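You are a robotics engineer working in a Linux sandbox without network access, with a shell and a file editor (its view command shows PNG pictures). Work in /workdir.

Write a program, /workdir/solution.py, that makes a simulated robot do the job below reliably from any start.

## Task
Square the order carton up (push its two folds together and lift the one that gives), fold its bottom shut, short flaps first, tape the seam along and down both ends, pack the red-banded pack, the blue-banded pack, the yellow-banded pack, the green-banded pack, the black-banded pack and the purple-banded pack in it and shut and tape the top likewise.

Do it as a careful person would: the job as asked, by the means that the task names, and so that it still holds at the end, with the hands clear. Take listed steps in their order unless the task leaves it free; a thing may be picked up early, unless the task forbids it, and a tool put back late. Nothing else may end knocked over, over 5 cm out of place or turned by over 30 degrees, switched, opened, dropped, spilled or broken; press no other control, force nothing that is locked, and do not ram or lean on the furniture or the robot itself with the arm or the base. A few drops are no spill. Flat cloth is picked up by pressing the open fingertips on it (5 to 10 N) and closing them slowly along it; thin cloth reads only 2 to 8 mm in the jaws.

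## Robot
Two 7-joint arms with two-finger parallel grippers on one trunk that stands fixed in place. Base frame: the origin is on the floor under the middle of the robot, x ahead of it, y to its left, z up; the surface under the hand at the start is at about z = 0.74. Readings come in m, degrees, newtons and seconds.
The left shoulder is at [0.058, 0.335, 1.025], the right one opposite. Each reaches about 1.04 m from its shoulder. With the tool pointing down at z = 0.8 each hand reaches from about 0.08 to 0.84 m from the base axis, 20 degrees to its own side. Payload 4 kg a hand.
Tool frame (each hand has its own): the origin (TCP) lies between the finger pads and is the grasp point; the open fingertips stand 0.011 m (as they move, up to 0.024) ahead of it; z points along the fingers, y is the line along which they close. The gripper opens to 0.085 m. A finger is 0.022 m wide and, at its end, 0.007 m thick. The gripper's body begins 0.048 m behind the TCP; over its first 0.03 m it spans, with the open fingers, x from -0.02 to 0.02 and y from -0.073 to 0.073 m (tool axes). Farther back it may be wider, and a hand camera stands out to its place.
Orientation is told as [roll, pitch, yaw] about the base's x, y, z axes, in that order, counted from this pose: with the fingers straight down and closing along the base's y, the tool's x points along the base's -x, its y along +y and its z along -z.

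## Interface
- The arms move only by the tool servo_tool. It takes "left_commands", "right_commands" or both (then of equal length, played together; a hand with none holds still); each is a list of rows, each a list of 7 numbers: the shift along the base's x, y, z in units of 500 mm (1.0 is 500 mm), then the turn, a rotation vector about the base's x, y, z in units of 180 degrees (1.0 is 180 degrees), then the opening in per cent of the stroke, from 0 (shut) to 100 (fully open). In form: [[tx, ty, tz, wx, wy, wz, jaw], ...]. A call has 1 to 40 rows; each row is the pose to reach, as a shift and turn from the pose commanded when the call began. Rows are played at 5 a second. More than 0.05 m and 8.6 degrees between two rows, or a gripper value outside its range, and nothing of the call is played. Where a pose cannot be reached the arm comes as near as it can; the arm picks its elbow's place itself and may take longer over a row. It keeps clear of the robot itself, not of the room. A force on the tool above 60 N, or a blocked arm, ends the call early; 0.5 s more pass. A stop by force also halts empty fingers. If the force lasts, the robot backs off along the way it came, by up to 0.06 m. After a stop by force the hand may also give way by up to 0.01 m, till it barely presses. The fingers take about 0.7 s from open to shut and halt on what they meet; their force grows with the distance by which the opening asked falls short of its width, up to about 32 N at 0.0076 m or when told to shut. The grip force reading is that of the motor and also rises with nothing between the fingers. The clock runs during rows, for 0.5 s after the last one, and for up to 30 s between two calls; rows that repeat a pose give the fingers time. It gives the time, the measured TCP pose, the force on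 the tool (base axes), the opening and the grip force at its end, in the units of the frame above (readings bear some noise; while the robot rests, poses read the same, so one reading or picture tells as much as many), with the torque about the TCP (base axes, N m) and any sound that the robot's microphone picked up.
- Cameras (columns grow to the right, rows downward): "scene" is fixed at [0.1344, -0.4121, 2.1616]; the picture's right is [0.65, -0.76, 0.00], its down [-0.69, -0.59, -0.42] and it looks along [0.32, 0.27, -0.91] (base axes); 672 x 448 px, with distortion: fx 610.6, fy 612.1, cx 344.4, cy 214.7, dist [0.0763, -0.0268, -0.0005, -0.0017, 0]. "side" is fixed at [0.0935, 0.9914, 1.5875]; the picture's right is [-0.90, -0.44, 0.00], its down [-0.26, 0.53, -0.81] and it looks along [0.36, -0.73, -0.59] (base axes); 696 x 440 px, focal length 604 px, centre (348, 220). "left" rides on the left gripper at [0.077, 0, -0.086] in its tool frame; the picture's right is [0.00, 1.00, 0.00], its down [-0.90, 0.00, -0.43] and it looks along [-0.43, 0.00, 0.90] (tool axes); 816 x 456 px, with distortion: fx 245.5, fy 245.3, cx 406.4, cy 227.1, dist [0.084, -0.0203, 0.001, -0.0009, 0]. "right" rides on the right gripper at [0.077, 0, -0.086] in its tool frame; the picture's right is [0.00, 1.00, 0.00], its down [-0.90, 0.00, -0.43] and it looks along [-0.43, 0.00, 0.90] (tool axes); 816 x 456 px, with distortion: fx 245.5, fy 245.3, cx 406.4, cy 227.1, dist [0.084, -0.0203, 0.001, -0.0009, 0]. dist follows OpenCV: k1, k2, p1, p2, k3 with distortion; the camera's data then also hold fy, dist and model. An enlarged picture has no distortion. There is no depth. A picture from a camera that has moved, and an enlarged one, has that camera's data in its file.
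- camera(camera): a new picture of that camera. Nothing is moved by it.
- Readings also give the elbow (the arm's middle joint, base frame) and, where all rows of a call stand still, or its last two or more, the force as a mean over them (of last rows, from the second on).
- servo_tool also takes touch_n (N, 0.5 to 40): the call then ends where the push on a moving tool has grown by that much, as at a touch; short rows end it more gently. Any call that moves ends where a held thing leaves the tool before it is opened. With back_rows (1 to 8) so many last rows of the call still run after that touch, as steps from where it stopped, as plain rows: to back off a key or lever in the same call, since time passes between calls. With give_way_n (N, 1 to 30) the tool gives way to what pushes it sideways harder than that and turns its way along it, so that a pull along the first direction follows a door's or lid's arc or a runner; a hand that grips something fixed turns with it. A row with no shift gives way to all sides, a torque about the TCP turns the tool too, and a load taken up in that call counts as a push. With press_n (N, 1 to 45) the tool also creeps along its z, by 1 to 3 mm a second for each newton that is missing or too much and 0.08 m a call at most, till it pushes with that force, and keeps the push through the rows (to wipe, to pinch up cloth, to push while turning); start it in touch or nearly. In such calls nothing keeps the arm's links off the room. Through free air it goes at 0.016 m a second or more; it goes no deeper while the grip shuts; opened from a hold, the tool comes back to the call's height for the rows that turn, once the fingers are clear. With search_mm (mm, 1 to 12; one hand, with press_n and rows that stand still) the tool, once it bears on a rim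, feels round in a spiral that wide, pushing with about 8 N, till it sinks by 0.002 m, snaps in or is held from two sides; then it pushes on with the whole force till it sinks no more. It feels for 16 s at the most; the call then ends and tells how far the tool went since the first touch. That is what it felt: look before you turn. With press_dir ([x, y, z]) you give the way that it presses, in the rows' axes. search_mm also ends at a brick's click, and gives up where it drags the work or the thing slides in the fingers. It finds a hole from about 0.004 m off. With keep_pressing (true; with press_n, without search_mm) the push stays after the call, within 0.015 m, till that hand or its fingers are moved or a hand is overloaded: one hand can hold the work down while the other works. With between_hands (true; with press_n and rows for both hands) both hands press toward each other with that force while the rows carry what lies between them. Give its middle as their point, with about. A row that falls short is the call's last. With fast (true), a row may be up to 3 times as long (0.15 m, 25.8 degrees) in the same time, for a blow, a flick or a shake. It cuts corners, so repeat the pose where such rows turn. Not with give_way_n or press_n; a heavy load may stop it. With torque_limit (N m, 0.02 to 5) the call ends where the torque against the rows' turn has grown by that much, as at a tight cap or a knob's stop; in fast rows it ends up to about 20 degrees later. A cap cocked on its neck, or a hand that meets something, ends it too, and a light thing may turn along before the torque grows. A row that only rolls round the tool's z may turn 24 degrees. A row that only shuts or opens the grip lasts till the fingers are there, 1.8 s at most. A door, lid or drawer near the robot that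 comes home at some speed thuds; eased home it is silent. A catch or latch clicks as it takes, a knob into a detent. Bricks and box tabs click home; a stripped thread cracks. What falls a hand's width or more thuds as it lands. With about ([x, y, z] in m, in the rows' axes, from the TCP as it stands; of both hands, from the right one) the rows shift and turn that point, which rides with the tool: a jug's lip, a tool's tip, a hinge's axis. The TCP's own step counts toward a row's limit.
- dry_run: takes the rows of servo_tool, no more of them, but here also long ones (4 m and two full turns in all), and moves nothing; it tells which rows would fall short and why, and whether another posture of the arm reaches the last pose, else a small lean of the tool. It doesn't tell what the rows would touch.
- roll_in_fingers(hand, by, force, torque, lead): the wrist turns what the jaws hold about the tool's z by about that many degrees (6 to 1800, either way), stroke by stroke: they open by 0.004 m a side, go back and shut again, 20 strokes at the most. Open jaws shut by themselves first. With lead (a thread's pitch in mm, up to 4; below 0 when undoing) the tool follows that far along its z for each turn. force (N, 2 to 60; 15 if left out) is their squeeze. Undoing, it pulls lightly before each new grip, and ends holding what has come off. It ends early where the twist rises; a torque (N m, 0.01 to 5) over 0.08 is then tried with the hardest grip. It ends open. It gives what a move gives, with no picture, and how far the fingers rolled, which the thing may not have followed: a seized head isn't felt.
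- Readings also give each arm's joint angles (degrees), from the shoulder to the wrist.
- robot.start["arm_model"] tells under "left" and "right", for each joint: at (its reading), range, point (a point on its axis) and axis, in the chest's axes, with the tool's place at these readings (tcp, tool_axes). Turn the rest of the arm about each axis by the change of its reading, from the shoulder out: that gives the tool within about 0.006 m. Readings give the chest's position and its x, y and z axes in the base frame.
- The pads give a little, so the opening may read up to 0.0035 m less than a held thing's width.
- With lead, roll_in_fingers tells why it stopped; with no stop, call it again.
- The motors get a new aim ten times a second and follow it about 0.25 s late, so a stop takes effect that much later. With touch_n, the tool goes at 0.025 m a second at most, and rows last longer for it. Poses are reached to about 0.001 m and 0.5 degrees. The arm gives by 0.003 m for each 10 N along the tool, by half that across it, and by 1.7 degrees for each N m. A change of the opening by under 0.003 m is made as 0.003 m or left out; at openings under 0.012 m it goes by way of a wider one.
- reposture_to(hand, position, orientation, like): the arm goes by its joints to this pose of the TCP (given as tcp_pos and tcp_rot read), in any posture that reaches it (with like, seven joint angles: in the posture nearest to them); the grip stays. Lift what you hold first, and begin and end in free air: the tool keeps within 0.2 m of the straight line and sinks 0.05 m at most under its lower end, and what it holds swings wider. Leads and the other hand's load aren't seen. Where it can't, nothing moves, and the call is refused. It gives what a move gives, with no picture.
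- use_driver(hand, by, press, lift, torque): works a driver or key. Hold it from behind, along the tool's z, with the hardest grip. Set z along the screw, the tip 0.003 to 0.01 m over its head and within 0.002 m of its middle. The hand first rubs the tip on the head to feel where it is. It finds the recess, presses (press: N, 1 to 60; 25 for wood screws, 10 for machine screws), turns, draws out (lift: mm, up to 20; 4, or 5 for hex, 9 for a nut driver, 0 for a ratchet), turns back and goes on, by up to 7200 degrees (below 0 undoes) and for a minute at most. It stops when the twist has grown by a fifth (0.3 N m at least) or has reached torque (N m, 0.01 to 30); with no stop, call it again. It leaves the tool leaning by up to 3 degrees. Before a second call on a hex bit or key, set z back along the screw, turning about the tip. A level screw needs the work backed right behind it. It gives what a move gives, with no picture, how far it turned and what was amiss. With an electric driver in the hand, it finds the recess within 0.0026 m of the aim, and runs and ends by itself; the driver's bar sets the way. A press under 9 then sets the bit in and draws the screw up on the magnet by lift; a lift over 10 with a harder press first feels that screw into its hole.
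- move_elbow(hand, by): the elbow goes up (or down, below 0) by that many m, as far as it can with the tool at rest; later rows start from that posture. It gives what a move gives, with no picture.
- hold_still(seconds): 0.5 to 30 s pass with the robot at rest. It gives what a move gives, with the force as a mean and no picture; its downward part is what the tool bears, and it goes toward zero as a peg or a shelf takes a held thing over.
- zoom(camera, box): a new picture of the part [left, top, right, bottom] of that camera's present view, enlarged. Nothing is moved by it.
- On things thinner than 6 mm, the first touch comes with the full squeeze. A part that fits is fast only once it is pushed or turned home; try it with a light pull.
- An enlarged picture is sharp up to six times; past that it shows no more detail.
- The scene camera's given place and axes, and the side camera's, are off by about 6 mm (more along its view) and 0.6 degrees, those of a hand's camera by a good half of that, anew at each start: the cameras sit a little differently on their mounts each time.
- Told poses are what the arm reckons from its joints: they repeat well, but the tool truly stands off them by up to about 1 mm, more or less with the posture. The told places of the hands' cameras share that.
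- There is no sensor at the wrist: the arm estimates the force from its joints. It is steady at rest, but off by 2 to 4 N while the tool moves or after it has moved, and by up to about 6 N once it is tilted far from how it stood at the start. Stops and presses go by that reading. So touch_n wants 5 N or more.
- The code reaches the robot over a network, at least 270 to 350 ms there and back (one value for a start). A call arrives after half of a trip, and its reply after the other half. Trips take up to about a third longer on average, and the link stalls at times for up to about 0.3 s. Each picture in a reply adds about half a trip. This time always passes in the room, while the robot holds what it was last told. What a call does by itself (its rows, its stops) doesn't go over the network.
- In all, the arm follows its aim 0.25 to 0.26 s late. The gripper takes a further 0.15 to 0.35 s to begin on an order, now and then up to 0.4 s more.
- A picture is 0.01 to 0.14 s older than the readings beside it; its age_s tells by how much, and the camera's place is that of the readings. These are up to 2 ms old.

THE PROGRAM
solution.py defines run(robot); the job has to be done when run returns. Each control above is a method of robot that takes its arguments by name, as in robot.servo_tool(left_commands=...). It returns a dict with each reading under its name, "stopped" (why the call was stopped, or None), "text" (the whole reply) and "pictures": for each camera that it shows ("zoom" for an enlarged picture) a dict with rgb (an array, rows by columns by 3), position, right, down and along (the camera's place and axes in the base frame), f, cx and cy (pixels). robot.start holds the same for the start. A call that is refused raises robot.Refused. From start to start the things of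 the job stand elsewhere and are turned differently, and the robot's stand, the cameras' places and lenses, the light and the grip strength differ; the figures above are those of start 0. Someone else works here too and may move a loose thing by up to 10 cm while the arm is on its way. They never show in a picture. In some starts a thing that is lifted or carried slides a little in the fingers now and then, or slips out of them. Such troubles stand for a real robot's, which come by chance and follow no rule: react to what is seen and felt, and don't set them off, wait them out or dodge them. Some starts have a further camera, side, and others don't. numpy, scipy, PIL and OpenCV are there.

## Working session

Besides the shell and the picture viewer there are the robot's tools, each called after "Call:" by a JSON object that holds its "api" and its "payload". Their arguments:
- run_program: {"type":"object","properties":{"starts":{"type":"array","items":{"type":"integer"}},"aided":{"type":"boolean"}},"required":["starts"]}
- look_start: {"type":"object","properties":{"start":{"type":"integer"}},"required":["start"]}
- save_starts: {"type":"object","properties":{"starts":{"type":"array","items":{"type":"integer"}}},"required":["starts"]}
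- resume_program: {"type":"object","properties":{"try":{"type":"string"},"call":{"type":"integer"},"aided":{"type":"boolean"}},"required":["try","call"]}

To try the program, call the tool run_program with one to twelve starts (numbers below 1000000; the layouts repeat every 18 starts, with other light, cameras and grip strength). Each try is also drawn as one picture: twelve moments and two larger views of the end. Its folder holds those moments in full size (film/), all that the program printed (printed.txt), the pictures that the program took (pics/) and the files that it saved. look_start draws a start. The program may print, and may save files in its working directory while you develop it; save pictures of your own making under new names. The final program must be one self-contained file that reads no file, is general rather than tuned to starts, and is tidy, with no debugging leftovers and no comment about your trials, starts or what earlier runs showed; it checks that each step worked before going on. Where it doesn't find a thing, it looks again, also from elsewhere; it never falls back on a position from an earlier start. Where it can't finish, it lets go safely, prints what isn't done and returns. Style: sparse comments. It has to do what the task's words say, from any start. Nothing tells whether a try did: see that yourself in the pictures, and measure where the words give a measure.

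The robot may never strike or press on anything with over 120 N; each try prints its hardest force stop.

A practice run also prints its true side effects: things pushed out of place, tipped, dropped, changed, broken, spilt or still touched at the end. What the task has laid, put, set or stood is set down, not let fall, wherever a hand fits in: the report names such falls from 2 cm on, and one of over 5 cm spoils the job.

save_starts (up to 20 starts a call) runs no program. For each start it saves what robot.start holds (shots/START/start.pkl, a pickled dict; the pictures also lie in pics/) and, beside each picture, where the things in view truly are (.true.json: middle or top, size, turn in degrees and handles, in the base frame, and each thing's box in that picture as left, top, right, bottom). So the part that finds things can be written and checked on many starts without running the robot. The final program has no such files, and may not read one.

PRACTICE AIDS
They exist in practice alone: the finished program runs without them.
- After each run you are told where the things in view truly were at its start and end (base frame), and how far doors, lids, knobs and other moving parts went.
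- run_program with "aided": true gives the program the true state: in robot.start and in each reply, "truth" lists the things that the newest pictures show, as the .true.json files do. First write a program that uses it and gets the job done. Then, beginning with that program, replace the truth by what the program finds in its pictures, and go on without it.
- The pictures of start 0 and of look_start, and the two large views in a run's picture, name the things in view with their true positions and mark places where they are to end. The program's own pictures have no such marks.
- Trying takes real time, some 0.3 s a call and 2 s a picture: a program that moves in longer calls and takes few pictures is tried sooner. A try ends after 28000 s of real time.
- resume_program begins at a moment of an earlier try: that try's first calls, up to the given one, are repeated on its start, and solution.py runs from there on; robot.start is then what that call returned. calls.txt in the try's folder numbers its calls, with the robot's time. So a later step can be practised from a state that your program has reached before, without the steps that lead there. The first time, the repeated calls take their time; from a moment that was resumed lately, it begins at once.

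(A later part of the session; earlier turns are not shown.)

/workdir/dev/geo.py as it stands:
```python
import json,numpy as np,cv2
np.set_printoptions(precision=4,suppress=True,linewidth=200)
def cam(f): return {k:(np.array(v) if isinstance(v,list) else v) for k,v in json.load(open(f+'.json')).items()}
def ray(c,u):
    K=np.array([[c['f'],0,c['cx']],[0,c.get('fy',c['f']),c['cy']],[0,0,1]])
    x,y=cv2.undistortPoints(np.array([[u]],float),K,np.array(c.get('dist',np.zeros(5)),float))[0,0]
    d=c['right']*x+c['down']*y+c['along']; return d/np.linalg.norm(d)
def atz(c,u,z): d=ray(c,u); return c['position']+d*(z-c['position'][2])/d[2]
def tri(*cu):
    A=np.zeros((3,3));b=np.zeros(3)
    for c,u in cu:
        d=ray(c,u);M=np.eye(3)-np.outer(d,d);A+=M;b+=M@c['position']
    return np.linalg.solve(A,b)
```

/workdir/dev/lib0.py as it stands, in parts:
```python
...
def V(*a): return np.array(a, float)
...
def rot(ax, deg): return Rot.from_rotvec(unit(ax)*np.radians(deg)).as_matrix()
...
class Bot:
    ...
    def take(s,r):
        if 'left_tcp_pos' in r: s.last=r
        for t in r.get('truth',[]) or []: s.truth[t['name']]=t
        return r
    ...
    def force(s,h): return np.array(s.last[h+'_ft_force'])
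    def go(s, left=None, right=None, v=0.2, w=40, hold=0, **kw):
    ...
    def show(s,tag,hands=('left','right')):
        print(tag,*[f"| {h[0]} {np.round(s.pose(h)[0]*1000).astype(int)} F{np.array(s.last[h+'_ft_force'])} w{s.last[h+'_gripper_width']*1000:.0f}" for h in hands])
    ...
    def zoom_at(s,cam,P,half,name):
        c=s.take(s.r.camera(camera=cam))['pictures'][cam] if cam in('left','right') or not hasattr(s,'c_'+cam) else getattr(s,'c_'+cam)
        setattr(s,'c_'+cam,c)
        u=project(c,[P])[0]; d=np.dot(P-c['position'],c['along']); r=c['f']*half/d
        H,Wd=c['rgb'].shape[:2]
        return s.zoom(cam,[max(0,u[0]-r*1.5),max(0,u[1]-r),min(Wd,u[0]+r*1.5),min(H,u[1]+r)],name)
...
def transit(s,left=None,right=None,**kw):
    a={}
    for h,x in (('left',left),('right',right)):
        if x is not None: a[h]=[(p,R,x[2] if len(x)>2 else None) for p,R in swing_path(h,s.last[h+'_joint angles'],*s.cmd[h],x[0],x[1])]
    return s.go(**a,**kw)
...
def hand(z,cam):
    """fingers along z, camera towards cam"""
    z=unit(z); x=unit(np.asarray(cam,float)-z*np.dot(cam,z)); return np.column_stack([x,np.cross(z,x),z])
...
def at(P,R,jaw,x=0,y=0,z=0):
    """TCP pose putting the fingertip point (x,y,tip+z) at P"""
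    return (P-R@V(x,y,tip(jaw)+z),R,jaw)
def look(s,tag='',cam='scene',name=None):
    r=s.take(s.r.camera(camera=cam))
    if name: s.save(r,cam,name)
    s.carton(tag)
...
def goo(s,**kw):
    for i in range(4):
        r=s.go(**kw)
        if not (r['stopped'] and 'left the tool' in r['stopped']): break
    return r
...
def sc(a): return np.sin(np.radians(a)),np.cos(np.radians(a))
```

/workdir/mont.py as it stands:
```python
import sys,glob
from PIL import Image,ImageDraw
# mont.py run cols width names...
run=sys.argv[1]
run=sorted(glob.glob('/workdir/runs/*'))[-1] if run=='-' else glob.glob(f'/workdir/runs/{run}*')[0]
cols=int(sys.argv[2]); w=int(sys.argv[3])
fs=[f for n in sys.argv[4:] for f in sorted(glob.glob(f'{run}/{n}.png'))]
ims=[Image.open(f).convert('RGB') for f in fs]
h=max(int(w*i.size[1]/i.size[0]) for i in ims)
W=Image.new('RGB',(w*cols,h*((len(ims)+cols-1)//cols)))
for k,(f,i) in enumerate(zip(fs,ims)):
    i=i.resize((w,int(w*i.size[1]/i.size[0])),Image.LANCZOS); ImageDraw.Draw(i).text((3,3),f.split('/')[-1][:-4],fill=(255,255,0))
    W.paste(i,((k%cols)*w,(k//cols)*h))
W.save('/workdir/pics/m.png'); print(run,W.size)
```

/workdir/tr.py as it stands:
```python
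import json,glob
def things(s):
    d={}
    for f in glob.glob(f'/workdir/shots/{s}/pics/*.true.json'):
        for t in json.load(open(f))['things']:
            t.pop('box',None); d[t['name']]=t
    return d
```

Call:
{"api": "resume_program", "payload": {"try": "012_start0", "call": 71, "aided": true}}

```text
start 0: the program ran to its end; ended at 105 s after 16 calls; force stops 0; side effects: none; picture: runs/014_start0/film.png
truly, at the start (base frame, m): order carton middle [0.595, 0.02, 0.742], turned -90.0 degrees; red-banded pack middle [0.457, 0.276, 0.765], turned 0.0 degrees; order carton inside top [0.533, 0.02, 0.833], turned -90.0 degrees; blue-banded pack middle [0.542, 0.276, 0.765], turned 0.0 degrees; yellow-banded pack middle [0.627, 0.276, 0.765], turned 0.0 degrees; green-banded pack middle [0.712, 0.276, 0.765], turned 0.0 degrees; black-banded pack middle [0.515, -0.51, 0.765], turned 90.0 degrees; purple-banded pack middle [0.725, -0.51, 0.765], turned 90.0 degrees; order carton back bottom flap middle [0.481, -0.16, 0.752], turned to 0.0 degrees (shut 90.0, open 0.0); order carton back wall middle [0.595, -0.16, 0.752], turned to 178.0 degrees (shut 90.0, open 0.0); red tape gun middle [0.594, -0.374, 0.769], turned 0.0 degrees; order carton left bottom flap middle [0.485, 0.04, 0.749], turned to 0.0 degrees (shut 90.0, open 0.0); order carton left wall middle [0.595, 0.04, 0.749], turned to 2.0 degrees (shut 90.0, open 0.0); order carton front bottom flap middle [0.481, 0.02, 0.742], turned to 0.0 degrees (shut 90.0, open 0.0); order carton back top flap middle [0.709, -0.16, 0.752], turned to 0.0 degrees (shut 90.0, open 0.0); order carton left top flap middle [0.705, 0.04, 0.749], turned to 0.0 degrees (shut 90.0, open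 0.0)
truly, at the end (base frame, m): order carton middle [0.594, -0.046, 0.742], turned -90.0 degrees; red-banded pack middle [0.457, 0.276, 0.765], turned 0.0 degrees; blue-banded pack middle [0.542, 0.276, 0.765], turned 0.0 degrees; yellow-banded pack middle [0.627, 0.276, 0.765], turned 0.0 degrees; green-banded pack middle [0.712, 0.276, 0.765], turned 0.0 degrees; black-banded pack middle [0.515, -0.51, 0.765], turned 90.0 degrees; purple-banded pack middle [0.725, -0.51, 0.765], turned 90.0 degrees; order carton back bottom flap middle [0.481, -0.058, 0.925], turned to 0.0 degrees (shut 90.0, open 0.0); order carton left bottom flap middle [0.485, 0.06, 0.834], turned to 0.0 degrees (shut 90.0, open 0.0); order carton right bottom flap middle [0.485, -0.164, 0.833], turned to -0.0 degrees (shut 90.0, open 0.0); order carton back wall middle [0.594, -0.058, 0.925], turned to 93.7 degrees (shut 90.0, open 0.0); order carton left wall middle [0.594, 0.06, 0.834], turned to 86.3 degrees (shut 90.0, open 0.0); order carton right wall middle [0.594, -0.164, 0.833], turned to 86.3 degrees (shut 90.0, open 0.0); order carton front bottom flap middle [0.481, -0.046, 0.742], turned to 0.1 degrees (shut 90.0, open 0.0); order carton back top flap middle [0.708, -0.058, 0.925], turned to 0.0 degrees (shut 90.0, open 0.0); order carton left top flap middle [0.704, 0.06, 0.834], turned to 0.0 degrees (shut 90.0, open 0.0)
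truly, parts that move: order carton back bottom flap turns from 90 (shut) to 0 (open) degrees: 0 at the start, 0 to 0 on the way, 0 at the end; order carton back wall turns from 90 (shut) to 0 (open) degrees: 178 at the start, 93.6 to 178 on the way, 93.7 at the end; order carton left bottom flap turns from 90 (shut) to 0 (open) degrees: 0 at the start, 0 to 0 on the way, 0 at the end; order carton left wall turns from 90 (shut) to 0 (open) degrees: 2 at the start, 2 to 86.4 on the way, 86.3 at the end; order carton front bottom flap turns from 90 (shut) to 0 (open) degrees: 0 at the start, 0 to 0.1 on the way, 0.1 at the end; order carton back top flap turns from 90 (shut) to 0 (open) degrees: 0 at the start, 0 to 0 on the way, 0 at the end; order carton left top flap turns from 90 (shut) to 0 (open) degrees: 0 at the start, 0 to 0 on the way, 0 at the end; order carton right wall turns from 90 (shut) to 0 (open) degrees: 86.4 at the start, 86.3 to 86.4 on the way, 86.3 at the end
 | r [ 403 -184  986] F[-0.5  1.3  1.1] w0
  C  [0.594, -0.046, 0.742] -90.0 0 bw=93.7 lw=86.3 rw=86.3
  C  [0.594, -0.046, 0.742] -90.0 0 bw=93.7 lw=86.3 rw=86.3
  C  [0.594, -0.046, 0.742] -90.0 0 bw=93.7 lw=86.3 rw=86.3
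{'name': 'order carton', 'centre': [0.594, -0.046, 0.742], 'size': [0.22, 0.136, 0.004], 'yaw': -90.0, 'tilt': 0, 'foot_top_z': [0.74, 0.743]}
{'name': 'order carton back wall', 'centre': [0.594, -0.058, 0.925], 'moves': 'turns', 'axis': [-1.0, 0.0, 0.0], 'pivot': [0.594, -0.168, 0.923], 'now': 93.7, 'shut_open': [90.0, 0.0]}
{'name': 'order carton right wall', 'centre': [0.594, -0.164, 0.833], 'moves': 'turns', 'axis': [-1.0, 0.0, 0.0], 'pivot': [0.594, -0.156, 0.743], 'now': 86.3, 'shut_open': [90.0, 0.0]}
{'name': 'order carton back bottom flap', 'centre': [0.481, -0.058, 0.925], 'handles': [[0.443, -0.094, 0.925]], 'moves': 'turns', 'axis': [0.0, -1.0, 0.0], 'pivot': [0.526, -0.058, 0.925], 'now': 0.0, 'shut_open': [90.0, 0.0]}
{'name': 'order carton back top flap', 'centre': [0.708, -0.058, 0.925], 'handles': [[0.746, -0.058, 0.925]], 'moves': 'turns', 'axis': [0.0, 1.0, 0.0], 'pivot': [0.663, -0.058, 0.925], 'now': 0.0, 'shut_open': [90.0, 0.0]}
{'name': 'order carton right bottom flap', 'centre': [0.485, -0.164, 0.833], 'handles': [[0.447, -0.162, 0.804]], 'moves': 'turns', 'axis': [0.0, 0.07, -1.0], 'pivot': [0.53, -0.164, 0.833], 'now': -0.0, 'shut_open': [90.0, 0.0]}
{'name': 'order carton right top flap', 'centre': [0.704, -0.164, 0.833], 'handles': [[0.742, -0.164, 0.833]], 'moves': 'turns', 'axis': [0.0, -0.07, 1.0], 'pivot': [0.659, -0.164, 0.833], 'now': -0.0, 'shut_open': [90.0, 0.0]}
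{'name': 'order carton left wall', 'centre': [0.594, 0.06, 0.834], 'moves': 'turns', 'axis': [-1.0, 0.0, 0.0], 'pivot': [0.594, 0.052, 0.923], 'now': 86.3, 'shut_open': [90.0, 0.0]}
{'name': 'order carton left bottom flap', 'centre': [0.485, 0.06, 0.834], 'handles': [[0.447, 0.058, 0.863]], 'moves': 'turns', 'axis': [0.0, -0.07, 1.0], 'pivot': [0.53, 0.06, 0.834], 'now': 0.0, 'shut_open': [90.0, 0.0]}
{'name': 'order carton left top flap', 'centre': [0.704, 0.06, 0.834], 'handles': [[0.742, 0.06, 0.834]], 'moves': 'turns', 'axis': [0.0, 0.07, -1.0], 'pivot': [0.659, 0.06, 0.834], 'now': 0.0, 'shut_open': [90.0, 0.0]}
{'name': 'order carton front bottom flap', 'centre': [0.481, -0.046, 0.742], 'handles': [[0.443, -0.011, 0.742]], 'moves': 'turns', 'axis': [0.0, 1.0, 0.0], 'pivot': [0.526, -0.046, 0.742], 'now': 0.1, 'shut_open': [90.0, 0.0]}
```

```bash
cd /workdir; python3 mont.py - 2 600 's?'; ./pr | grep -E "angles|elbow|  C|\| l|resync|text"; tail -4 runs/014*/calls.txt
```

```text
/workdir/runs/014_start0 (1200, 379)
  !resync right 0.0445 28.5 
  text: ['right hand out of reach, approached as far as the arm can: row 13 (row 13: joint 4 at its end (1 is at the shoulder); short by 0.011 m and 7.0 degrees']
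left_joint angles: [62.7, 13.8, -11.4, 138.1, 87.5, 56.1, -162.6]
left_elbow: [0.1099, 0.244, 1.4341]
right_joint angles: [7.8, 2.5, -48.8, 145.1, 93.3, 43.1, -158.5]
right_elbow: [0.075, -0.3361, 1.445]
  !resync right 0.1652 28.6 
  text: ['right hand out of reach, approached as far as the arm can: row 1 (row 1: joint 4 at its end (1 is at the shoulder); short by 0.032 m and 7.0 degrees)']
grip | l [399  96 961] F[ 2.2 -1.5  1.6] w0 | r [ 402 -185  992] F[-0.4 -0.7  0.1] w0
  C  [0.594, -0.046, 0.742] -90.0 0 bw=93.7 lw=86.3 rw=86.3
  !resync right 0.1781 75.4 
  text: ['right hand out of reach, approached as far as the arm can: row 1 (row 1: joint 4 at its end (1 is at the shoulder); short by 0.018 m and 3.0 degrees)']
turned | l [400  96 962] F[ 2.1 -1.4  1.9] w0 | r [ 403 -185  992] F[-1.5 -0.1  1.2] w0
  C  [0.594, -0.046, 0.742] -90.0 0 bw=93.7 lw=86.3 rw=86.3
left_joint angles: [62.2, 19.0, -10.7, 139.8, 93.8, 56.3, -170.9]
left_elbow: [0.128, 0.2121, 1.4231]
right_joint angles: [-13.4, 9.3, -74.7, 144.9, 93.8, 51.6, -159.2]
right_elbow: [0.1179, -0.354, 1.4411]
  !resync right 0.007 0.7 
  text: ['right hand out of reach, approached as far as the arm can: row 2 (row 2: joint 4 at its end (1 is at the shoulder); short by 0.007 m and 0.0 degrees)']
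set | l [399  96 951] F[ 1.7 -2.6  0.3] w0 | r [ 403 -184  986] F[-0.5  1.3  1.1] w0
  C  [0.594, -0.046, 0.742] -90.0 0 bw=93.7 lw=86.3 rw=86.3
  C  [0.594, -0.046, 0.742] -90.0 0 bw=93.7 lw=86.3 rw=86.3
  C  [0.594, -0.046, 0.742] -90.0 0 bw=93.7 lw=86.3 rw=86.3
84 102.0 s camera
85 103.8 s servo_tool
86 104.2 s camera
87 104.8 s zoom
```

View /workdir/pics/m.png

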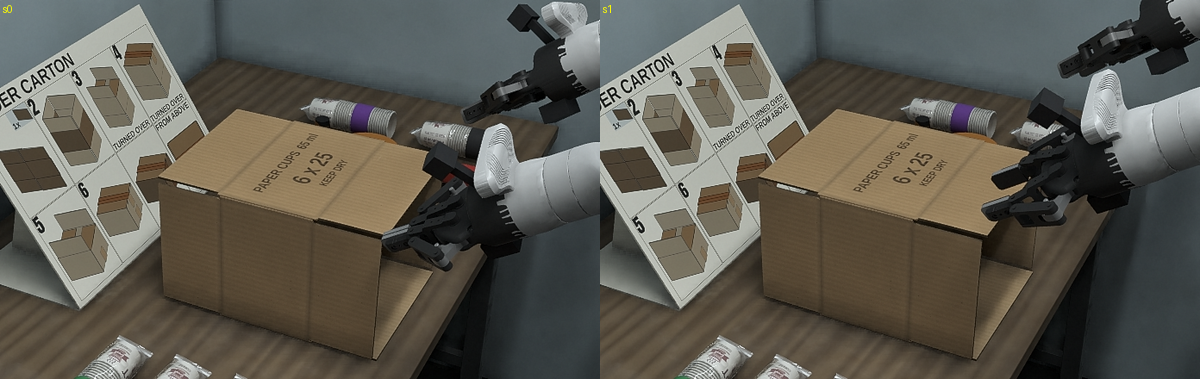

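```bash
cd /workdir; ./mk <<'E'
def run(robot):
    b=Bot(robot)
    S={'left':1,'right':-1}
    R0={h:hand(-S[h]*Y,V(0.35,0,1)) for h in S}
    C0=V(0.594,-0.052,0.832)
    def G(h,gap): return V(0.594,-0.0545+S[h]*(0.1136+gap),0.868)
    b.go(left=(V(0.6,0.25,1.05),),right=(V(0.6,-0.25,1.05),))
    b.transit(**{h:at(G(h,0.03)+0.12*Z,R0[h],70) for h in S}); print(b.last['left_joint angles'],b.last['right_joint angles'])
    b.go(**{h:[at(G(h,0.02),R0[h],70),at(G(h,0.005),R0[h],70)] for h in S})
    b.go(**{h:at(G(h,-0.003),R0[h],70) for h in S},v=0.02); b.show('grip'); b.look()
    W={h:[] for h in S}
    for a in np.arange(0,91,7.5):
        s,c=sc(a); C=V(0.594-0.03*a/90,-0.052,0.74+0.092*c+0.16*s+0.012); Q=rot(Y,a)
        for h in S: W[h].append(at(C+Q@(G(h,-0.003)-C0),Q@R0[h],70))
    b.go(**W,v=0.1,w=25); b.show('turned'); b.look();  print(b.last['left_joint angles'],b.last['right_joint angles'])
    b.zoom_at('side',V(0.595,-0.05,0.9),0.25,'s0')
    b.go(**{h:(b.cmd[h][0]-0.012*Z,) for h in S},v=0.03); b.show('set'); b.look()
    b.goo(**{h:(b.cmd[h][0]+0.03*Y*S[h],) for h in S},v=0.05); b.look()
    b.go(**{h:(b.cmd[h][0]+0.22*Z,) for h in S}); b.look()
    b.zoom_at('side',V(0.595,-0.05,0.9),0.25,'s1')
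    for t in b.truth.values():
        if 'flap' in t['name']: print(t['name'],t['pivot'],t['axis'])
E
```

```text
(no output)
```

Call:
{"api": "resume_program", "payload": {"try": "012_start0", "call": 71, "aided": true}}

```text
start 0: the program ran to its end; ended at 110 s after 16 calls; force stops 0; side effects: none; picture: runs/015_start0/film.png
truly, at the start (base frame, m): order carton middle [0.595, 0.02, 0.742], turned -90.0 degrees; red-banded pack middle [0.457, 0.276, 0.765], turned 0.0 degrees; order carton inside top [0.533, 0.02, 0.833], turned -90.0 degrees; blue-banded pack middle [0.542, 0.276, 0.765], turned 0.0 degrees; yellow-banded pack middle [0.627, 0.276, 0.765], turned 0.0 degrees; green-banded pack middle [0.712, 0.276, 0.765], turned 0.0 degrees; black-banded pack middle [0.515, -0.51, 0.765], turned 90.0 degrees; purple-banded pack middle [0.725, -0.51, 0.765], turned 90.0 degrees; order carton back bottom flap middle [0.481, -0.16, 0.752], turned to 0.0 degrees (shut 90.0, open 0.0); order carton back wall middle [0.595, -0.16, 0.752], turned to 178.0 degrees (shut 90.0, open 0.0); red tape gun middle [0.594, -0.374, 0.769], turned 0.0 degrees; order carton left bottom flap middle [0.485, 0.04, 0.749], turned to 0.0 degrees (shut 90.0, open 0.0); order carton left wall middle [0.595, 0.04, 0.749], turned to 2.0 degrees (shut 90.0, open 0.0); order carton front bottom flap middle [0.481, 0.02, 0.742], turned to 0.0 degrees (shut 90.0, open 0.0); order carton back top flap middle [0.709, -0.16, 0.752], turned to 0.0 degrees (shut 90.0, open 0.0); order carton left top flap middle [0.705, 0.04, 0.749], turned to 0.0 degrees (shut 90.0, open 0.0)
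truly, at the end (base frame, m): order carton middle [0.474, -0.054, 0.899], turned -90.0 degrees; red-banded pack middle [0.457, 0.276, 0.765], turned 0.0 degrees; order carton inside top [0.565, -0.053, 0.961], turned -90.0 degrees; blue-banded pack middle [0.542, 0.276, 0.765], turned 0.0 degrees; yellow-banded pack middle [0.627, 0.276, 0.765], turned 0.0 degrees; green-banded pack middle [0.712, 0.276, 0.765], turned 0.0 degrees; black-banded pack middle [0.515, -0.51, 0.765], turned 90.0 degrees; purple-banded pack middle [0.725, -0.51, 0.765], turned 90.0 degrees; order carton right bottom flap middle [0.566, -0.166, 1.009], turned to -0.0 degrees (shut 90.0, open 0.0); order carton left bottom flap middle [0.565, 0.058, 1.009], turned to 0.0 degrees (shut 90.0, open 0.0); order carton back bottom flap middle [0.657, -0.054, 1.013], turned to 0.0 degrees (shut 90.0, open 0.0); order carton right wall middle [0.566, -0.166, 0.899], turned to 89.4 degrees (shut 90.0, open 0.0); order carton left wall middle [0.565, 0.058, 0.899], turned to 89.4 degrees (shut 90.0, open 0.0); order carton front bottom flap middle [0.474, -0.054, 1.013], turned to 0.1 degrees (shut 90.0, open 0.0); order carton back wall middle [0.657, -0.054, 0.899], turned to 90.6 degrees (shut 90.0, open 0.0); order carton right top flap middle [0.566, -0.166, 0.789], turned to -0.0 degrees (shut 90.0, open 0.0)
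truly, parts that move: order carton back bottom flap turns from 90 (shut) to 0 (open) degrees: 0 at the start, 0 to 0 on the way, 0 at the end; order carton back wall turns from 90 (shut) to 0 (open) degrees: 178 at the start, 90.6 to 178 on the way, 90.6 at the end; order carton left bottom flap turns from 90 (shut) to 0 (open) degrees: 0 at the start, 0 to 0 on the way, 0 at the end; order carton left wall turns from 90 (shut) to 0 (open) degrees: 2 at the start, 2 to 89.4 on the way, 89.4 at the end; order carton front bottom flap turns from 90 (shut) to 0 (open) degrees: 0 at the start, 0 to 0.1 on the way, 0.1 at the end; order carton back top flap turns from 90 (shut) to 0 (open) degrees: 0 at the start, 0 to 0 on the way, 0 at the end; order carton left top flap turns from 90 (shut) to 0 (open) degrees: 0 at the start, 0 to 0 on the way, 0 at the end; order carton right wall turns from 90 (shut) to 0 (open) degrees: 86.4 at the start, 86.3 to 89.4 on the way, 89.4 at the end
[-35.0, 70.6, -49.2, 85.1, -49.2, 63.3, 111.5] [-45.5, 74.5, -53.3, 78.4, -37.0, 72.1, 103.0]
grip | l [595  79 868] F[ 3.9  6.7 -1.4] w60 | r [ 595 -186  868] F[-0.4 -4.7 -0.5] w60
  C  [0.595, -0.048, 0.742] -91.0 0 bw=92.9 lw=87.1 rw=87.1
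turned | l [600  78 912] F[ 2.6  5.1 -2. ] w60 | r [ 602 -186  911] F[-0.5 -3.6 -1. ] w60
  C  [0.474, -0.054, 0.905] -89.0 88 bw=90.9 lw=89.1 rw=89.1
[-24.3, 73.5, -33.0, 82.7, -62.1, 69.7, 35.1] [-34.6, 75.4, -34.0, 76.9, -51.4, 77.8, 28.6]
set | l [600  78 901] F[ 3.7  5.5 -0.4] w60 | r [ 602 -187  900] F[-1.4 -4.2  0.5] w60
  C  [0.474, -0.054, 0.899] -90.0 90 bw=90.6 lw=89.4 rw=89.4
  C  [0.474, -0.054, 0.899] -90.0 90 bw=90.6 lw=89.4 rw=89.4
  C  [0.474, -0.054, 0.899] -90.0 90 bw=90.6 lw=89.4 rw=89.4
order carton back bottom flap [0.657, -0.054, 0.967] [0.01, -1.0, 0.0]
order carton back top flap [0.663, -0.057, 0.925] [0.01, 1.0, 0.0]
order carton right bottom flap [0.566, -0.166, 0.963] [-1.0, 0.0, 0.0]
order carton right top flap [0.566, -0.166, 0.835] [1.0, 0.0, 0.0]
order carton left bottom flap [0.565, 0.058, 0.963] [1.0, 0.0, 0.0]
order carton left top flap [0.565, 0.058, 0.835] [-1.0, 0.0, 0.0]
order carton front bottom flap [0.474, -0.054, 0.967] [-0.01, 1.0, 0.0]
```

```bash
cd /workdir; python3 mont.py - 2 600 's?'; tail -4 runs/015*/calls.txt
```

```text
/workdir/runs/015_start0 (1200, 379)
84 106.9 s camera
85 109.2 s servo_tool
86 109.6 s camera
87 110.1 s zoom
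```

View /workdir/pics/m.png

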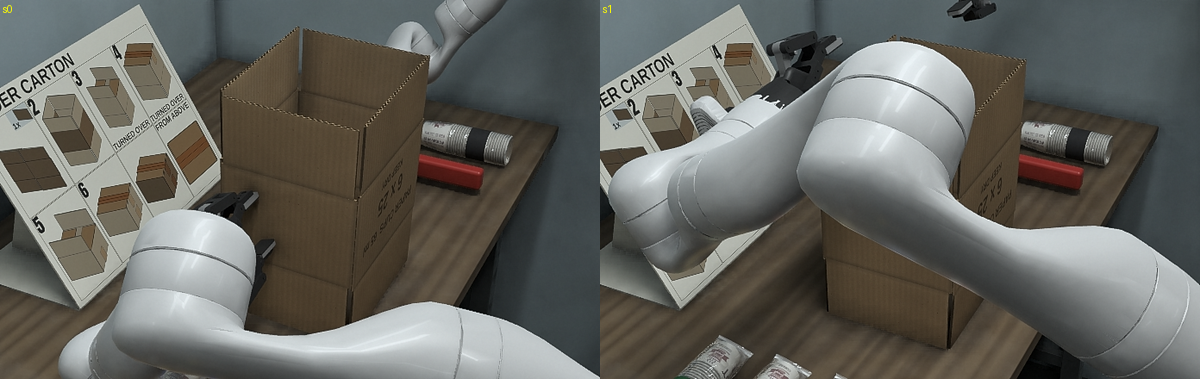

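```bash
cd /workdir; ./mk <<'E'
def run(robot):
    b=Bot(robot)
    S={'left':1,'right':-1}
    def P(h,a,r=0.06,off=0.003):
        s,c=sc(a); t=np.interp(a,[0,90,130],[35,12,4]); s2,c2=sc(t); g=S[h]
        H=V(0.5655,-0.054+g*0.112,0.963)
        return at(H+r*V(0,-g*s,c)+off*V(0,g*c,s),hand(V(0,-g*s2,-c2),g*Y),0,-0.011*np.clip((90-t-a)/10,-1,1))
    b.transit(**{h:P(h,0,off=0.03) for h in S}); print(b.last['left_joint angles'],b.last['right_joint angles'])
    cur=0
    for top in (20,45,70,90,105,120,135):
        b.goo(**{h:[P(h,a) for a in np.linspace(cur,top,6)] for h in S},v=0.1); b.show(top); b.look()
        if abs(b.force('left')[2])>10: break
        cur=max(-10,top-75)
        b.goo(**{h:[P(h,a) for a in np.linspace(top,cur,6)] for h in S},v=0.1); b.look()
    b.goo(**{h:[P(h,a) for a in np.linspace(cur,10,6)] for h in S},v=0.1); b.look()
    b.take(robot.hold_still(seconds=20)); b.look()
    b.zoom_at('side',V(0.595,-0.05,0.9),0.25,'s1')
E
```

```text
(no output)
```

Call:
{"api": "resume_program", "payload": {"try": "015_start0", "call": 85, "aided": true}}

```text
start 0: the program ran to its end; ended at 180 s after 35 calls; force stops 0; side effects: none; picture: runs/016_start0/film.png
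truly, at the start (base frame, m): order carton middle [0.595, 0.02, 0.742], turned -90.0 degrees; red-banded pack middle [0.457, 0.276, 0.765], turned 0.0 degrees; order carton inside top [0.533, 0.02, 0.833], turned -90.0 degrees; blue-banded pack middle [0.542, 0.276, 0.765], turned 0.0 degrees; yellow-banded pack middle [0.627, 0.276, 0.765], turned 0.0 degrees; green-banded pack middle [0.712, 0.276, 0.765], turned 0.0 degrees; black-banded pack middle [0.515, -0.51, 0.765], turned 90.0 degrees; purple-banded pack middle [0.725, -0.51, 0.765], turned 90.0 degrees; order carton back bottom flap middle [0.481, -0.16, 0.752], turned to 0.0 degrees (shut 90.0, open 0.0); order carton back wall middle [0.595, -0.16, 0.752], turned to 178.0 degrees (shut 90.0, open 0.0); red tape gun middle [0.594, -0.374, 0.769], turned 0.0 degrees; order carton left bottom flap middle [0.485, 0.04, 0.749], turned to 0.0 degrees (shut 90.0, open 0.0); order carton left wall middle [0.595, 0.04, 0.749], turned to 2.0 degrees (shut 90.0, open 0.0); order carton front bottom flap middle [0.481, 0.02, 0.742], turned to 0.0 degrees (shut 90.0, open 0.0); order carton back top flap middle [0.709, -0.16, 0.752], turned to 0.0 degrees (shut 90.0, open 0.0); order carton left top flap middle [0.705, 0.04, 0.749], turned to 0.0 degrees (shut 90.0, open 0.0)
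truly, at the end (base frame, m): order carton middle [0.473, -0.051, 0.899], turned -90.0 degrees; red-banded pack middle [0.457, 0.276, 0.765], turned 0.0 degrees; order carton inside top [0.565, -0.051, 0.961], turned -90.0 degrees; blue-banded pack middle [0.542, 0.276, 0.765], turned 0.0 degrees; yellow-banded pack middle [0.627, 0.276, 0.765], turned 0.0 degrees; green-banded pack middle [0.712, 0.276, 0.765], turned 0.0 degrees; black-banded pack middle [0.515, -0.51, 0.765], turned 90.0 degrees; purple-banded pack middle [0.725, -0.51, 0.765], turned 90.0 degrees; order carton right bottom flap middle [0.566, -0.123, 0.978], turned to 71.2 degrees (shut 90.0, open 0.0); order carton left bottom flap middle [0.563, 0.014, 0.978], turned to 71.2 degrees (shut 90.0, open 0.0); order carton right wall middle [0.565, -0.166, 0.899], turned to 87.9 degrees (shut 90.0, open 0.0); order carton left wall middle [0.565, 0.057, 0.899], turned to 87.9 degrees (shut 90.0, open 0.0); order carton back bottom flap middle [0.657, -0.058, 1.013], turned to -0.1 degrees (shut 90.0, open 0.0); order carton front bottom flap middle [0.473, -0.051, 1.013], turned to -0.0 degrees (shut 90.0, open 0.0); order carton back wall middle [0.656, -0.058, 0.899], turned to 92.1 degrees (shut 90.0, open 0.0); order carton right top flap middle [0.564, -0.166, 0.789], turned to -0.0 degrees (shut 90.0, open 0.0)
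truly, parts that move: order carton back bottom flap turns from 90 (shut) to 0 (open) degrees: 0 at the start, -0.1 to 0 on the way, -0.1 at the end; order carton back wall turns from 90 (shut) to 0 (open) degrees: 178 at the start, 90.6 to 178 on the way, 92.1 at the end; order carton left bottom flap turns from 90 (shut) to 0 (open) degrees: 0 at the start, 0 to 131.6 on the way, 71.2 at the end; order carton left wall turns from 90 (shut) to 0 (open) degrees: 2 at the start, 2 to 89.4 on the way, 87.9 at the end; order carton front bottom flap turns from 90 (shut) to 0 (open) degrees: 0 at the start, 0 to 0.1 on the way, -0 at the end; order carton back top flap turns from 90 (shut) to 0 (open) degrees: 0 at the start, 0 to 0 on the way, 0 at the end; order carton left top flap turns from 90 (shut) to 0 (open) degrees: 0 at the start, 0 to 0 on the way, 0 at the end; order carton right wall turns from 90 (shut) to 0 (open) degrees: 86.4 at the start, 86.3 to 89.4 on the way, 87.9 at the end
[0.5, 29.8, -6.5, 79.3, -34.0, 70.1, -84.2] [-13.2, 30.5, -9.2, 78.2, -31.3, 76.9, -76.3]
20 | l [ 566   65 1036] F[ 2.8  6.  -1.5] w0 | r [ 566 -172 1037] F[-1.6 -3.9  0.9] w0
  C  [0.475, -0.052, 0.899] -90.0 90 bw=91.4 lbf=15.5 lw=88.6 rbf=15.4 rw=88.6
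  C  [0.474, -0.052, 0.899] -90.0 90 bw=91.7 lbf=3.1 lw=88.3 rbf=2.9 rw=88.3
45 | l [ 567   40 1027] F[1.9 5.6 1.2] w0 | r [ 567 -147 1027] F[ 0.6 -3.2  3.5] w0
  C  [0.475, -0.052, 0.899] -90.0 90 bw=91.8 lbf=40.5 lw=88.2 rbf=40.5 rw=88.2
  C  [0.474, -0.051, 0.899] -90.0 90 bw=92.1 lbf=18.4 lw=87.9 rbf=18.5 rw=87.9
70 | l [ 566   14 1010] F[3.7 2.3 0.5] w0 | r [ 566 -122 1010] F[-0.8 -1.1  3.4] w0
  C  [0.474, -0.051, 0.899] -90.0 90 bw=92.0 lbf=67.0 lw=88.0 rbf=67.7 rw=88.0
  C  [0.474, -0.051, 0.899] -90.0 90 bw=92.0 lbf=33.7 lw=88.0 rbf=33.8 rw=88.0
90 | l [566  -7 994] F[1.  2.9 3.3] w0 | r [ 566 -100  994] F[-0.2 -1.1  4. ] w0
  C  [0.474, -0.051, 0.899] -90.0 90 bw=92.1 lbf=86.9 lw=87.9 rbf=86.6 rw=87.9
  C  [0.474, -0.051, 0.899] -90.0 90 bw=92.1 lbf=45.5 lw=87.9 rbf=45.2 rw=87.9
105 | l [566  -8 978] F[1.3 1.3 2.8] w0 | r [566 -98 978] F[-1.1  1.1  3.3] w0
  C  [0.474, -0.051, 0.899] -90.0 90 bw=92.1 lbf=101.4 lw=87.9 rbf=101.4 rw=87.9
  C  [0.473, -0.051, 0.899] -90.0 90 bw=92.1 lbf=53.5 lw=87.9 rbf=53.5 rw=87.9
120 | l [565  -5 963] F[2.5 0.2 2.5] w0 | r [ 565 -102  963] F[0.2 3.2 2.5] w0
  C  [0.473, -0.051, 0.899] -90.0 90 bw=92.1 lbf=117.0 lw=87.9 rbf=116.1 rw=87.9
  C  [0.473, -0.051, 0.899] -90.0 90 bw=92.1 lbf=62.5 lw=87.9 rbf=61.9 rw=87.9
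135 | l [566   3 950] F[ 1.  -2.4  5.1] w0 | r [ 565 -110  949] F[0.5 3.1 3.6] w0
  C  [0.473, -0.051, 0.899] -90.0 90 bw=92.0 lbf=131.6 lw=88.0 rbf=131.7 rw=88.0
  C  [0.473, -0.051, 0.899] -90.0 90 bw=92.1 lbf=71.2 lw=87.9 rbf=71.2 rw=87.9
  C  [0.473, -0.051, 0.899] -90.0 90 bw=92.1 lbf=71.2 lw=87.9 rbf=71.2 rw=87.9
  C  [0.473, -0.051, 0.899] -90.0 90 bw=92.1 lbf=71.2 lw=87.9 rbf=71.2 rw=87.9
```

```bash
cd /workdir
./mk <<'E'
def run(robot):
    b=Bot(robot)
    O=V(0.5655,-0.054,0.967)
    def flap(n,half,a,r,dz=0,off=0.002):
        s,c=sc(a); return O+n*half+dz*Z+r*(Z*c-n*s)+off*(n*c+Z*s)
    def lean(n,t): s,c=sc(t); return -n*s-Z*c
    def A(a,t,off=0.002):
        R=hand(lean(Y,t),X); return at(flap(Y,0.1118,a,0.066,-0.004,off)+0.025*X,R,100,0,0.0425*np.sign(R[1,1]))
    def B(n,half,a,t,r,dz=0,off=0.002,d=0*X,jaw=80):
        return at(flap(n,half,a,r,dz,off)+d,hand(lean(n,t),n),jaw,-0.011*np.clip((90-t-a)/10,-1,1))
    def Bs(a,off=0.002): return B(-Y,0.1118,a,35,0.066-0.022*np.clip((a-45)/20,0,1),-0.004,off,0.025*X)
    b.transit(left=A(0,25,0.03),right=Bs(0,0.03)); print(b.last['left_joint angles'],b.last['right_joint angles']); b.look()
    b.goo(left=[A(a,25) for a in range(0,46,15)],right=[Bs(a) for a in range(0,46,15)],v=0.08); b.show(45); b.look()
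    b.goo(left=[A(a,t) for a,t in ((55,25),(70,25),(85,22),(92,10))],right=[Bs(a) for a in (60,75,90,95)],v=0.08); b.show(90); b.look()
    b.zoom_at('side',O,0.2,'s0')
    b.goo(left=[(),A(95,0)],right=[(b.cmd['right'][0]+V(0,-0.06,0.06),),(b.cmd['right'][0]+V(0,-0.14,0.1),)],v=0.1); b.show('held'); b.look()
    def F(a,off=0.002): return B(-X,0.0916,a,35,0.07-0.022*np.clip((a-45)/20,0,1),0,off)
    p,R,j=F(0,0.04)
    b.transit(right=(p+V(-0.02,-0.17,0.03),R,j)); b.go(right=(p,R,j)); print(b.last['right_joint angles'])
    for aa in ((0,15,30),(45,60),(75,92)):
        b.goo(right=[F(a) for a in aa],v=0.08); b.show(aa); b.look()
    b.zoom_at('side',O,0.2,'s1')
    def K(a,off=0.002): return B(X,0.0916,a,5,0.075-0.022*np.clip((a-75)/20,0,1),0,off)
    p,R,j=K(0,0.02)
    b.goo(left=[(b.cmd['left'][0]+0.125*Z,),(p+0.04*Z,R,j),(p,R,j)]); b.show('behind'); b.look()
    for aa in ((0,15,30),(45,60),(75,92)):
        b.goo(left=[K(a) for a in aa],v=0.08); b.show(aa); b.look()
    b.zoom_at('side',O,0.2,'s2')
    b.goo(left=[K(a) for a in (75,60,45,30)],right=[F(a) for a in (75,60,45,30)],v=0.08); b.look()
    b.go(left=(b.cmd['left'][0]+V(0,0.1,0.06),),right=(b.cmd['right'][0]+V(0,-0.1,0.06),))
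    b.zoom_at('side',O,0.2,'s3')
E
```

```text
(no output)
```

Call:
{"api": "resume_program", "payload": {"try": "015_start0", "call": 85, "aided": true}}

```text
start 0: the program ran to its end; ended at 161 s after 32 calls; force stops 0; side effects: none; picture: runs/017_start0/film.png
truly, at the start (base frame, m): order carton middle [0.595, 0.02, 0.742], turned -90.0 degrees; red-banded pack middle [0.457, 0.276, 0.765], turned 0.0 degrees; order carton inside top [0.533, 0.02, 0.833], turned -90.0 degrees; blue-banded pack middle [0.542, 0.276, 0.765], turned 0.0 degrees; yellow-banded pack middle [0.627, 0.276, 0.765], turned 0.0 degrees; green-banded pack middle [0.712, 0.276, 0.765], turned 0.0 degrees; black-banded pack middle [0.515, -0.51, 0.765], turned 90.0 degrees; purple-banded pack middle [0.725, -0.51, 0.765], turned 90.0 degrees; order carton back bottom flap middle [0.481, -0.16, 0.752], turned to 0.0 degrees (shut 90.0, open 0.0); order carton back wall middle [0.595, -0.16, 0.752], turned to 178.0 degrees (shut 90.0, open 0.0); red tape gun middle [0.594, -0.374, 0.769], turned 0.0 degrees; order carton left bottom flap middle [0.485, 0.04, 0.749], turned to 0.0 degrees (shut 90.0, open 0.0); order carton left wall middle [0.595, 0.04, 0.749], turned to 2.0 degrees (shut 90.0, open 0.0); order carton front bottom flap middle [0.481, 0.02, 0.742], turned to 0.0 degrees (shut 90.0, open 0.0); order carton back top flap middle [0.709, -0.16, 0.752], turned to 0.0 degrees (shut 90.0, open 0.0); order carton left top flap middle [0.705, 0.04, 0.749], turned to 0.0 degrees (shut 90.0, open 0.0)
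truly, at the end (base frame, m): order carton middle [0.482, -0.063, 0.899], turned -89.0 degrees; red-banded pack middle [0.457, 0.276, 0.765], turned 0.0 degrees; order carton inside top [0.574, -0.06, 0.961], turned -89.0 degrees; blue-banded pack middle [0.542, 0.276, 0.765], turned 0.0 degrees; yellow-banded pack middle [0.627, 0.276, 0.765], turned 0.0 degrees; green-banded pack middle [0.712, 0.276, 0.765], turned 0.0 degrees; black-banded pack middle [0.515, -0.51, 0.765], turned 90.0 degrees; purple-banded pack middle [0.725, -0.51, 0.765], turned 90.0 degrees; order carton left bottom flap middle [0.572, 0.005, 0.965], turned to 88.0 degrees (shut 90.0, open 0.0); order carton front bottom flap middle [0.517, -0.062, 0.997], turned to 49.0 degrees (shut 90.0, open 0.0); order carton right bottom flap middle [0.576, -0.128, 0.966], turned to 86.7 degrees (shut 90.0, open 0.0); order carton back bottom flap middle [0.666, -0.06, 1.013], turned to -0.2 degrees (shut 90.0, open 0.0); order carton left wall middle [0.571, 0.05, 0.899], turned to 89.2 degrees (shut 90.0, open 0.0); order carton right wall middle [0.577, -0.173, 0.899], turned to 89.2 degrees (shut 90.0, open 0.0); order carton back wall middle [0.666, -0.06, 0.899], turned to 90.8 degrees (shut 90.0, open 0.0); order carton left top flap middle [0.571, 0.05, 0.789], turned to 0.0 degrees (shut 90.0, open 0.0)
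truly, parts that move: order carton back bottom flap turns from 90 (shut) to 0 (open) degrees: 0 at the start, -0.7 to 0 on the way, -0.2 at the end; order carton back wall turns from 90 (shut) to 0 (open) degrees: 178 at the start, 90.6 to 178 on the way, 90.8 at the end; order carton left bottom flap turns from 90 (shut) to 0 (open) degrees: 0 at the start, 0 to 92.2 on the way, 88 at the end; order carton left wall turns from 90 (shut) to 0 (open) degrees: 2 at the start, 2 to 89.4 on the way, 89.2 at the end; order carton front bottom flap turns from 90 (shut) to 0 (open) degrees: 0 at the start, 0 to 88.5 on the way, 49 at the end; order carton back top flap turns from 90 (shut) to 0 (open) degrees: 0 at the start, 0 to 4.5 on the way, 2.5 at the end; order carton left top flap turns from 90 (shut) to 0 (open) degrees: 0 at the start, 0 to 0 on the way, 0 at the end; order carton right bottom flap turns from 90 (shut) to 0 (open) degrees: -0 at the start, -0 to 91.5 on the way, 86.7 at the end
 -89.0 90 bbf=-0.7 bw=91.0 lbf=90.4 lw=89.0 rbf=90.7 rw=89.0
held | l [590 -52 974] F[ 1.7 -0.7  5.8] w86 | r [ 590 -262 1081] F[-1.   1.   0.5] w68
  C  [0.474, -0.053, 0.899] -89.0 90 bbf=-0.7 bw=91.0 lbf=91.5 lw=89.0 rbf=90.4 rw=89.0
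[-67.8, -18.8, -106.0, 108.7, 8.9, 40.2, 131.0]
(0, 15, 30) | l [591 -51 974] F[ 4.2 -1.3  5.1] w85 | r [ 488  -52 1038] F[-6.8  1.1  4.9] w69
  C  [0.481, -0.052, 0.899] -90.0 90 bbf=-0.7 btf=4.5 bw=90.9 fbf=22.8 lbf=91.6 lw=89.1 rbf=90.9 rw=89.1
(45, 60) | l [590 -51 974] F[ 2.8 -1.   5.1] w85 | r [ 515  -52 1016] F[-3.  -0.6  4.9] w69
  C  [0.481, -0.052, 0.899] -90.0 90 bbf=-0.7 btf=4.2 bw=90.9 fbf=53.6 lbf=91.8 lw=89.1 rbf=91.1 rw=89.1
(75, 92) | l [588 -52 974] F[ 0.  -0.1  4.8] w86 | r [524 -52 991] F[ 2.6 -0.5  7.3] w69
  C  [0.479, -0.052, 0.899] -90.0 90 bbf=-0.7 btf=3.4 bw=90.9 fbf=86.8 lbf=92.1 lw=89.1 rbf=91.5 rw=89.1
  !resync left 0.0999 4.8 
  text: ['left hand out of reach, approached as far as the arm can: row 3 (row 3: joint 4, 6 at its end (1 is at the shoulder); short by 0.011 m and 0.0 degrees']
behind | l [ 590  -51 1052] F[ 2.4 -0.7 -1.4] w85 | r [523 -53 991] F[0.2 0.1 6.8] w69
  C  [0.478, -0.052, 0.899] -90.0 90 bbf=-0.7 btf=3.3 bw=90.9 fbf=87.7 lbf=89.6 lw=89.1 rbf=89.6 rw=89.1
  !resync left 0.0442 4.7 
  text: ['left hand out of reach, approached as far as the arm can: row 1 (row 1: joint 4, 6 at its end (1 is at the shoulder); short by 0.014 m and 1.0 degrees']
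(0, 15, 30) | l [ 590  -51 1053] F[ 2.1 -0.4 -0.7] w68 | r [523 -53 990] F[0.1 0.2 6.7] w69
  C  [0.478, -0.052, 0.899] -90.0 90 bbf=-0.7 btf=3.3 bw=90.9 fbf=87.8 lbf=89.7 lw=89.1 rbf=89.6 rw=89.1
  !resync left 0.0351 4.7 
  text: ['left hand out of reach, approached as far as the arm can: row 1 (row 1: joint 4, 6 at its end (1 is at the shoulder); short by 0.011 m and 2.0 degrees']
(45, 60) | l [ 590  -51 1053] F[ 2.  -0.4 -0.7] w68 | r [523 -53 990] F[0.1 0.2 6.7] w69
  C  [0.478, -0.052, 0.899] -90.0 90 bbf=-0.7 btf=3.3 bw=90.9 fbf=87.9 lbf=89.7 lw=89.1 rbf=89.6 rw=89.1
(75, 92) | l [594 -54 984] F[ 2.2 -1.2 -0.4] w68 | r [523 -52 990] F[-0.6  1.4  4.9] w69
  C  [0.478, -0.052, 0.899] -90.0 90 btf=2.5 bw=90.9 fbf=88.5 lbf=89.7 lw=89.1 rbf=89.6 rw=89.1
  !resync left 0.0592 0.9 
  text: ['left hand out of reach, approached as far as the arm can: row 3 (row 3: joint 4, 6 at its end (1 is at the shoulder); short by 0.011 m and 1.0 degrees']
  C  [0.478, -0.052, 0.899] -90.0 90 btf=2.5 bw=90.9 fbf=65.7 lbf=88.8 lw=89.1 rbf=88.1 rw=89.1
```

```bash
cd /workdir; python3 mont.py - 2 600 's?'; tail -4 runs/017*/calls.txt; ./pr | head -8
```

```text
/workdir/runs/017_start0 (1200, 758)
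114 157.6 s servo_tool
115 158.0 s camera
116 160.2 s servo_tool
117 160.6 s zoom
[7.7, 35.5, -14.7, 61.6, -15.8, 76.0, -16.3] [-11.3, 33.4, -8.1, 72.9, -31.1, 78.3, -77.7]
  C  [0.474, -0.054, 0.899] -90.0 90 bw=90.6 lw=89.4 rw=89.4
45 | l [ 591  -20 1039] F[1.5 4.2 0.6] w85 | r [ 592 -140 1020] F[ 1.  -3.4  3.4] w69
  C  [0.475, -0.053, 0.899] -89.0 90 bw=90.9 lbf=43.5 lw=89.1 rbf=42.1 rw=89.1
90 | l [590 -49 983] F[ 1.4 -0.8  4.7] w85 | r [ 590 -121  984] F[-0.2 -0.7  5.3] w69
  C  [0.474, -0.053, 0.899] -89.0 90 bbf=-0.7 bw=91.0 lbf=90.4 lw=89.0 rbf=90.7 rw=89.0
held | l [590 -52 974] F[ 1.7 -0.7  5.8] w86 | r [ 590 -262 1081] F[-1.   1.   0.5] w68
  C  [0.474, -0.053, 0.899] -89.0 90 bbf=-0.7 bw=91.0 lbf=91.5 lw=89.0 rbf=90.4 rw=89.0
```

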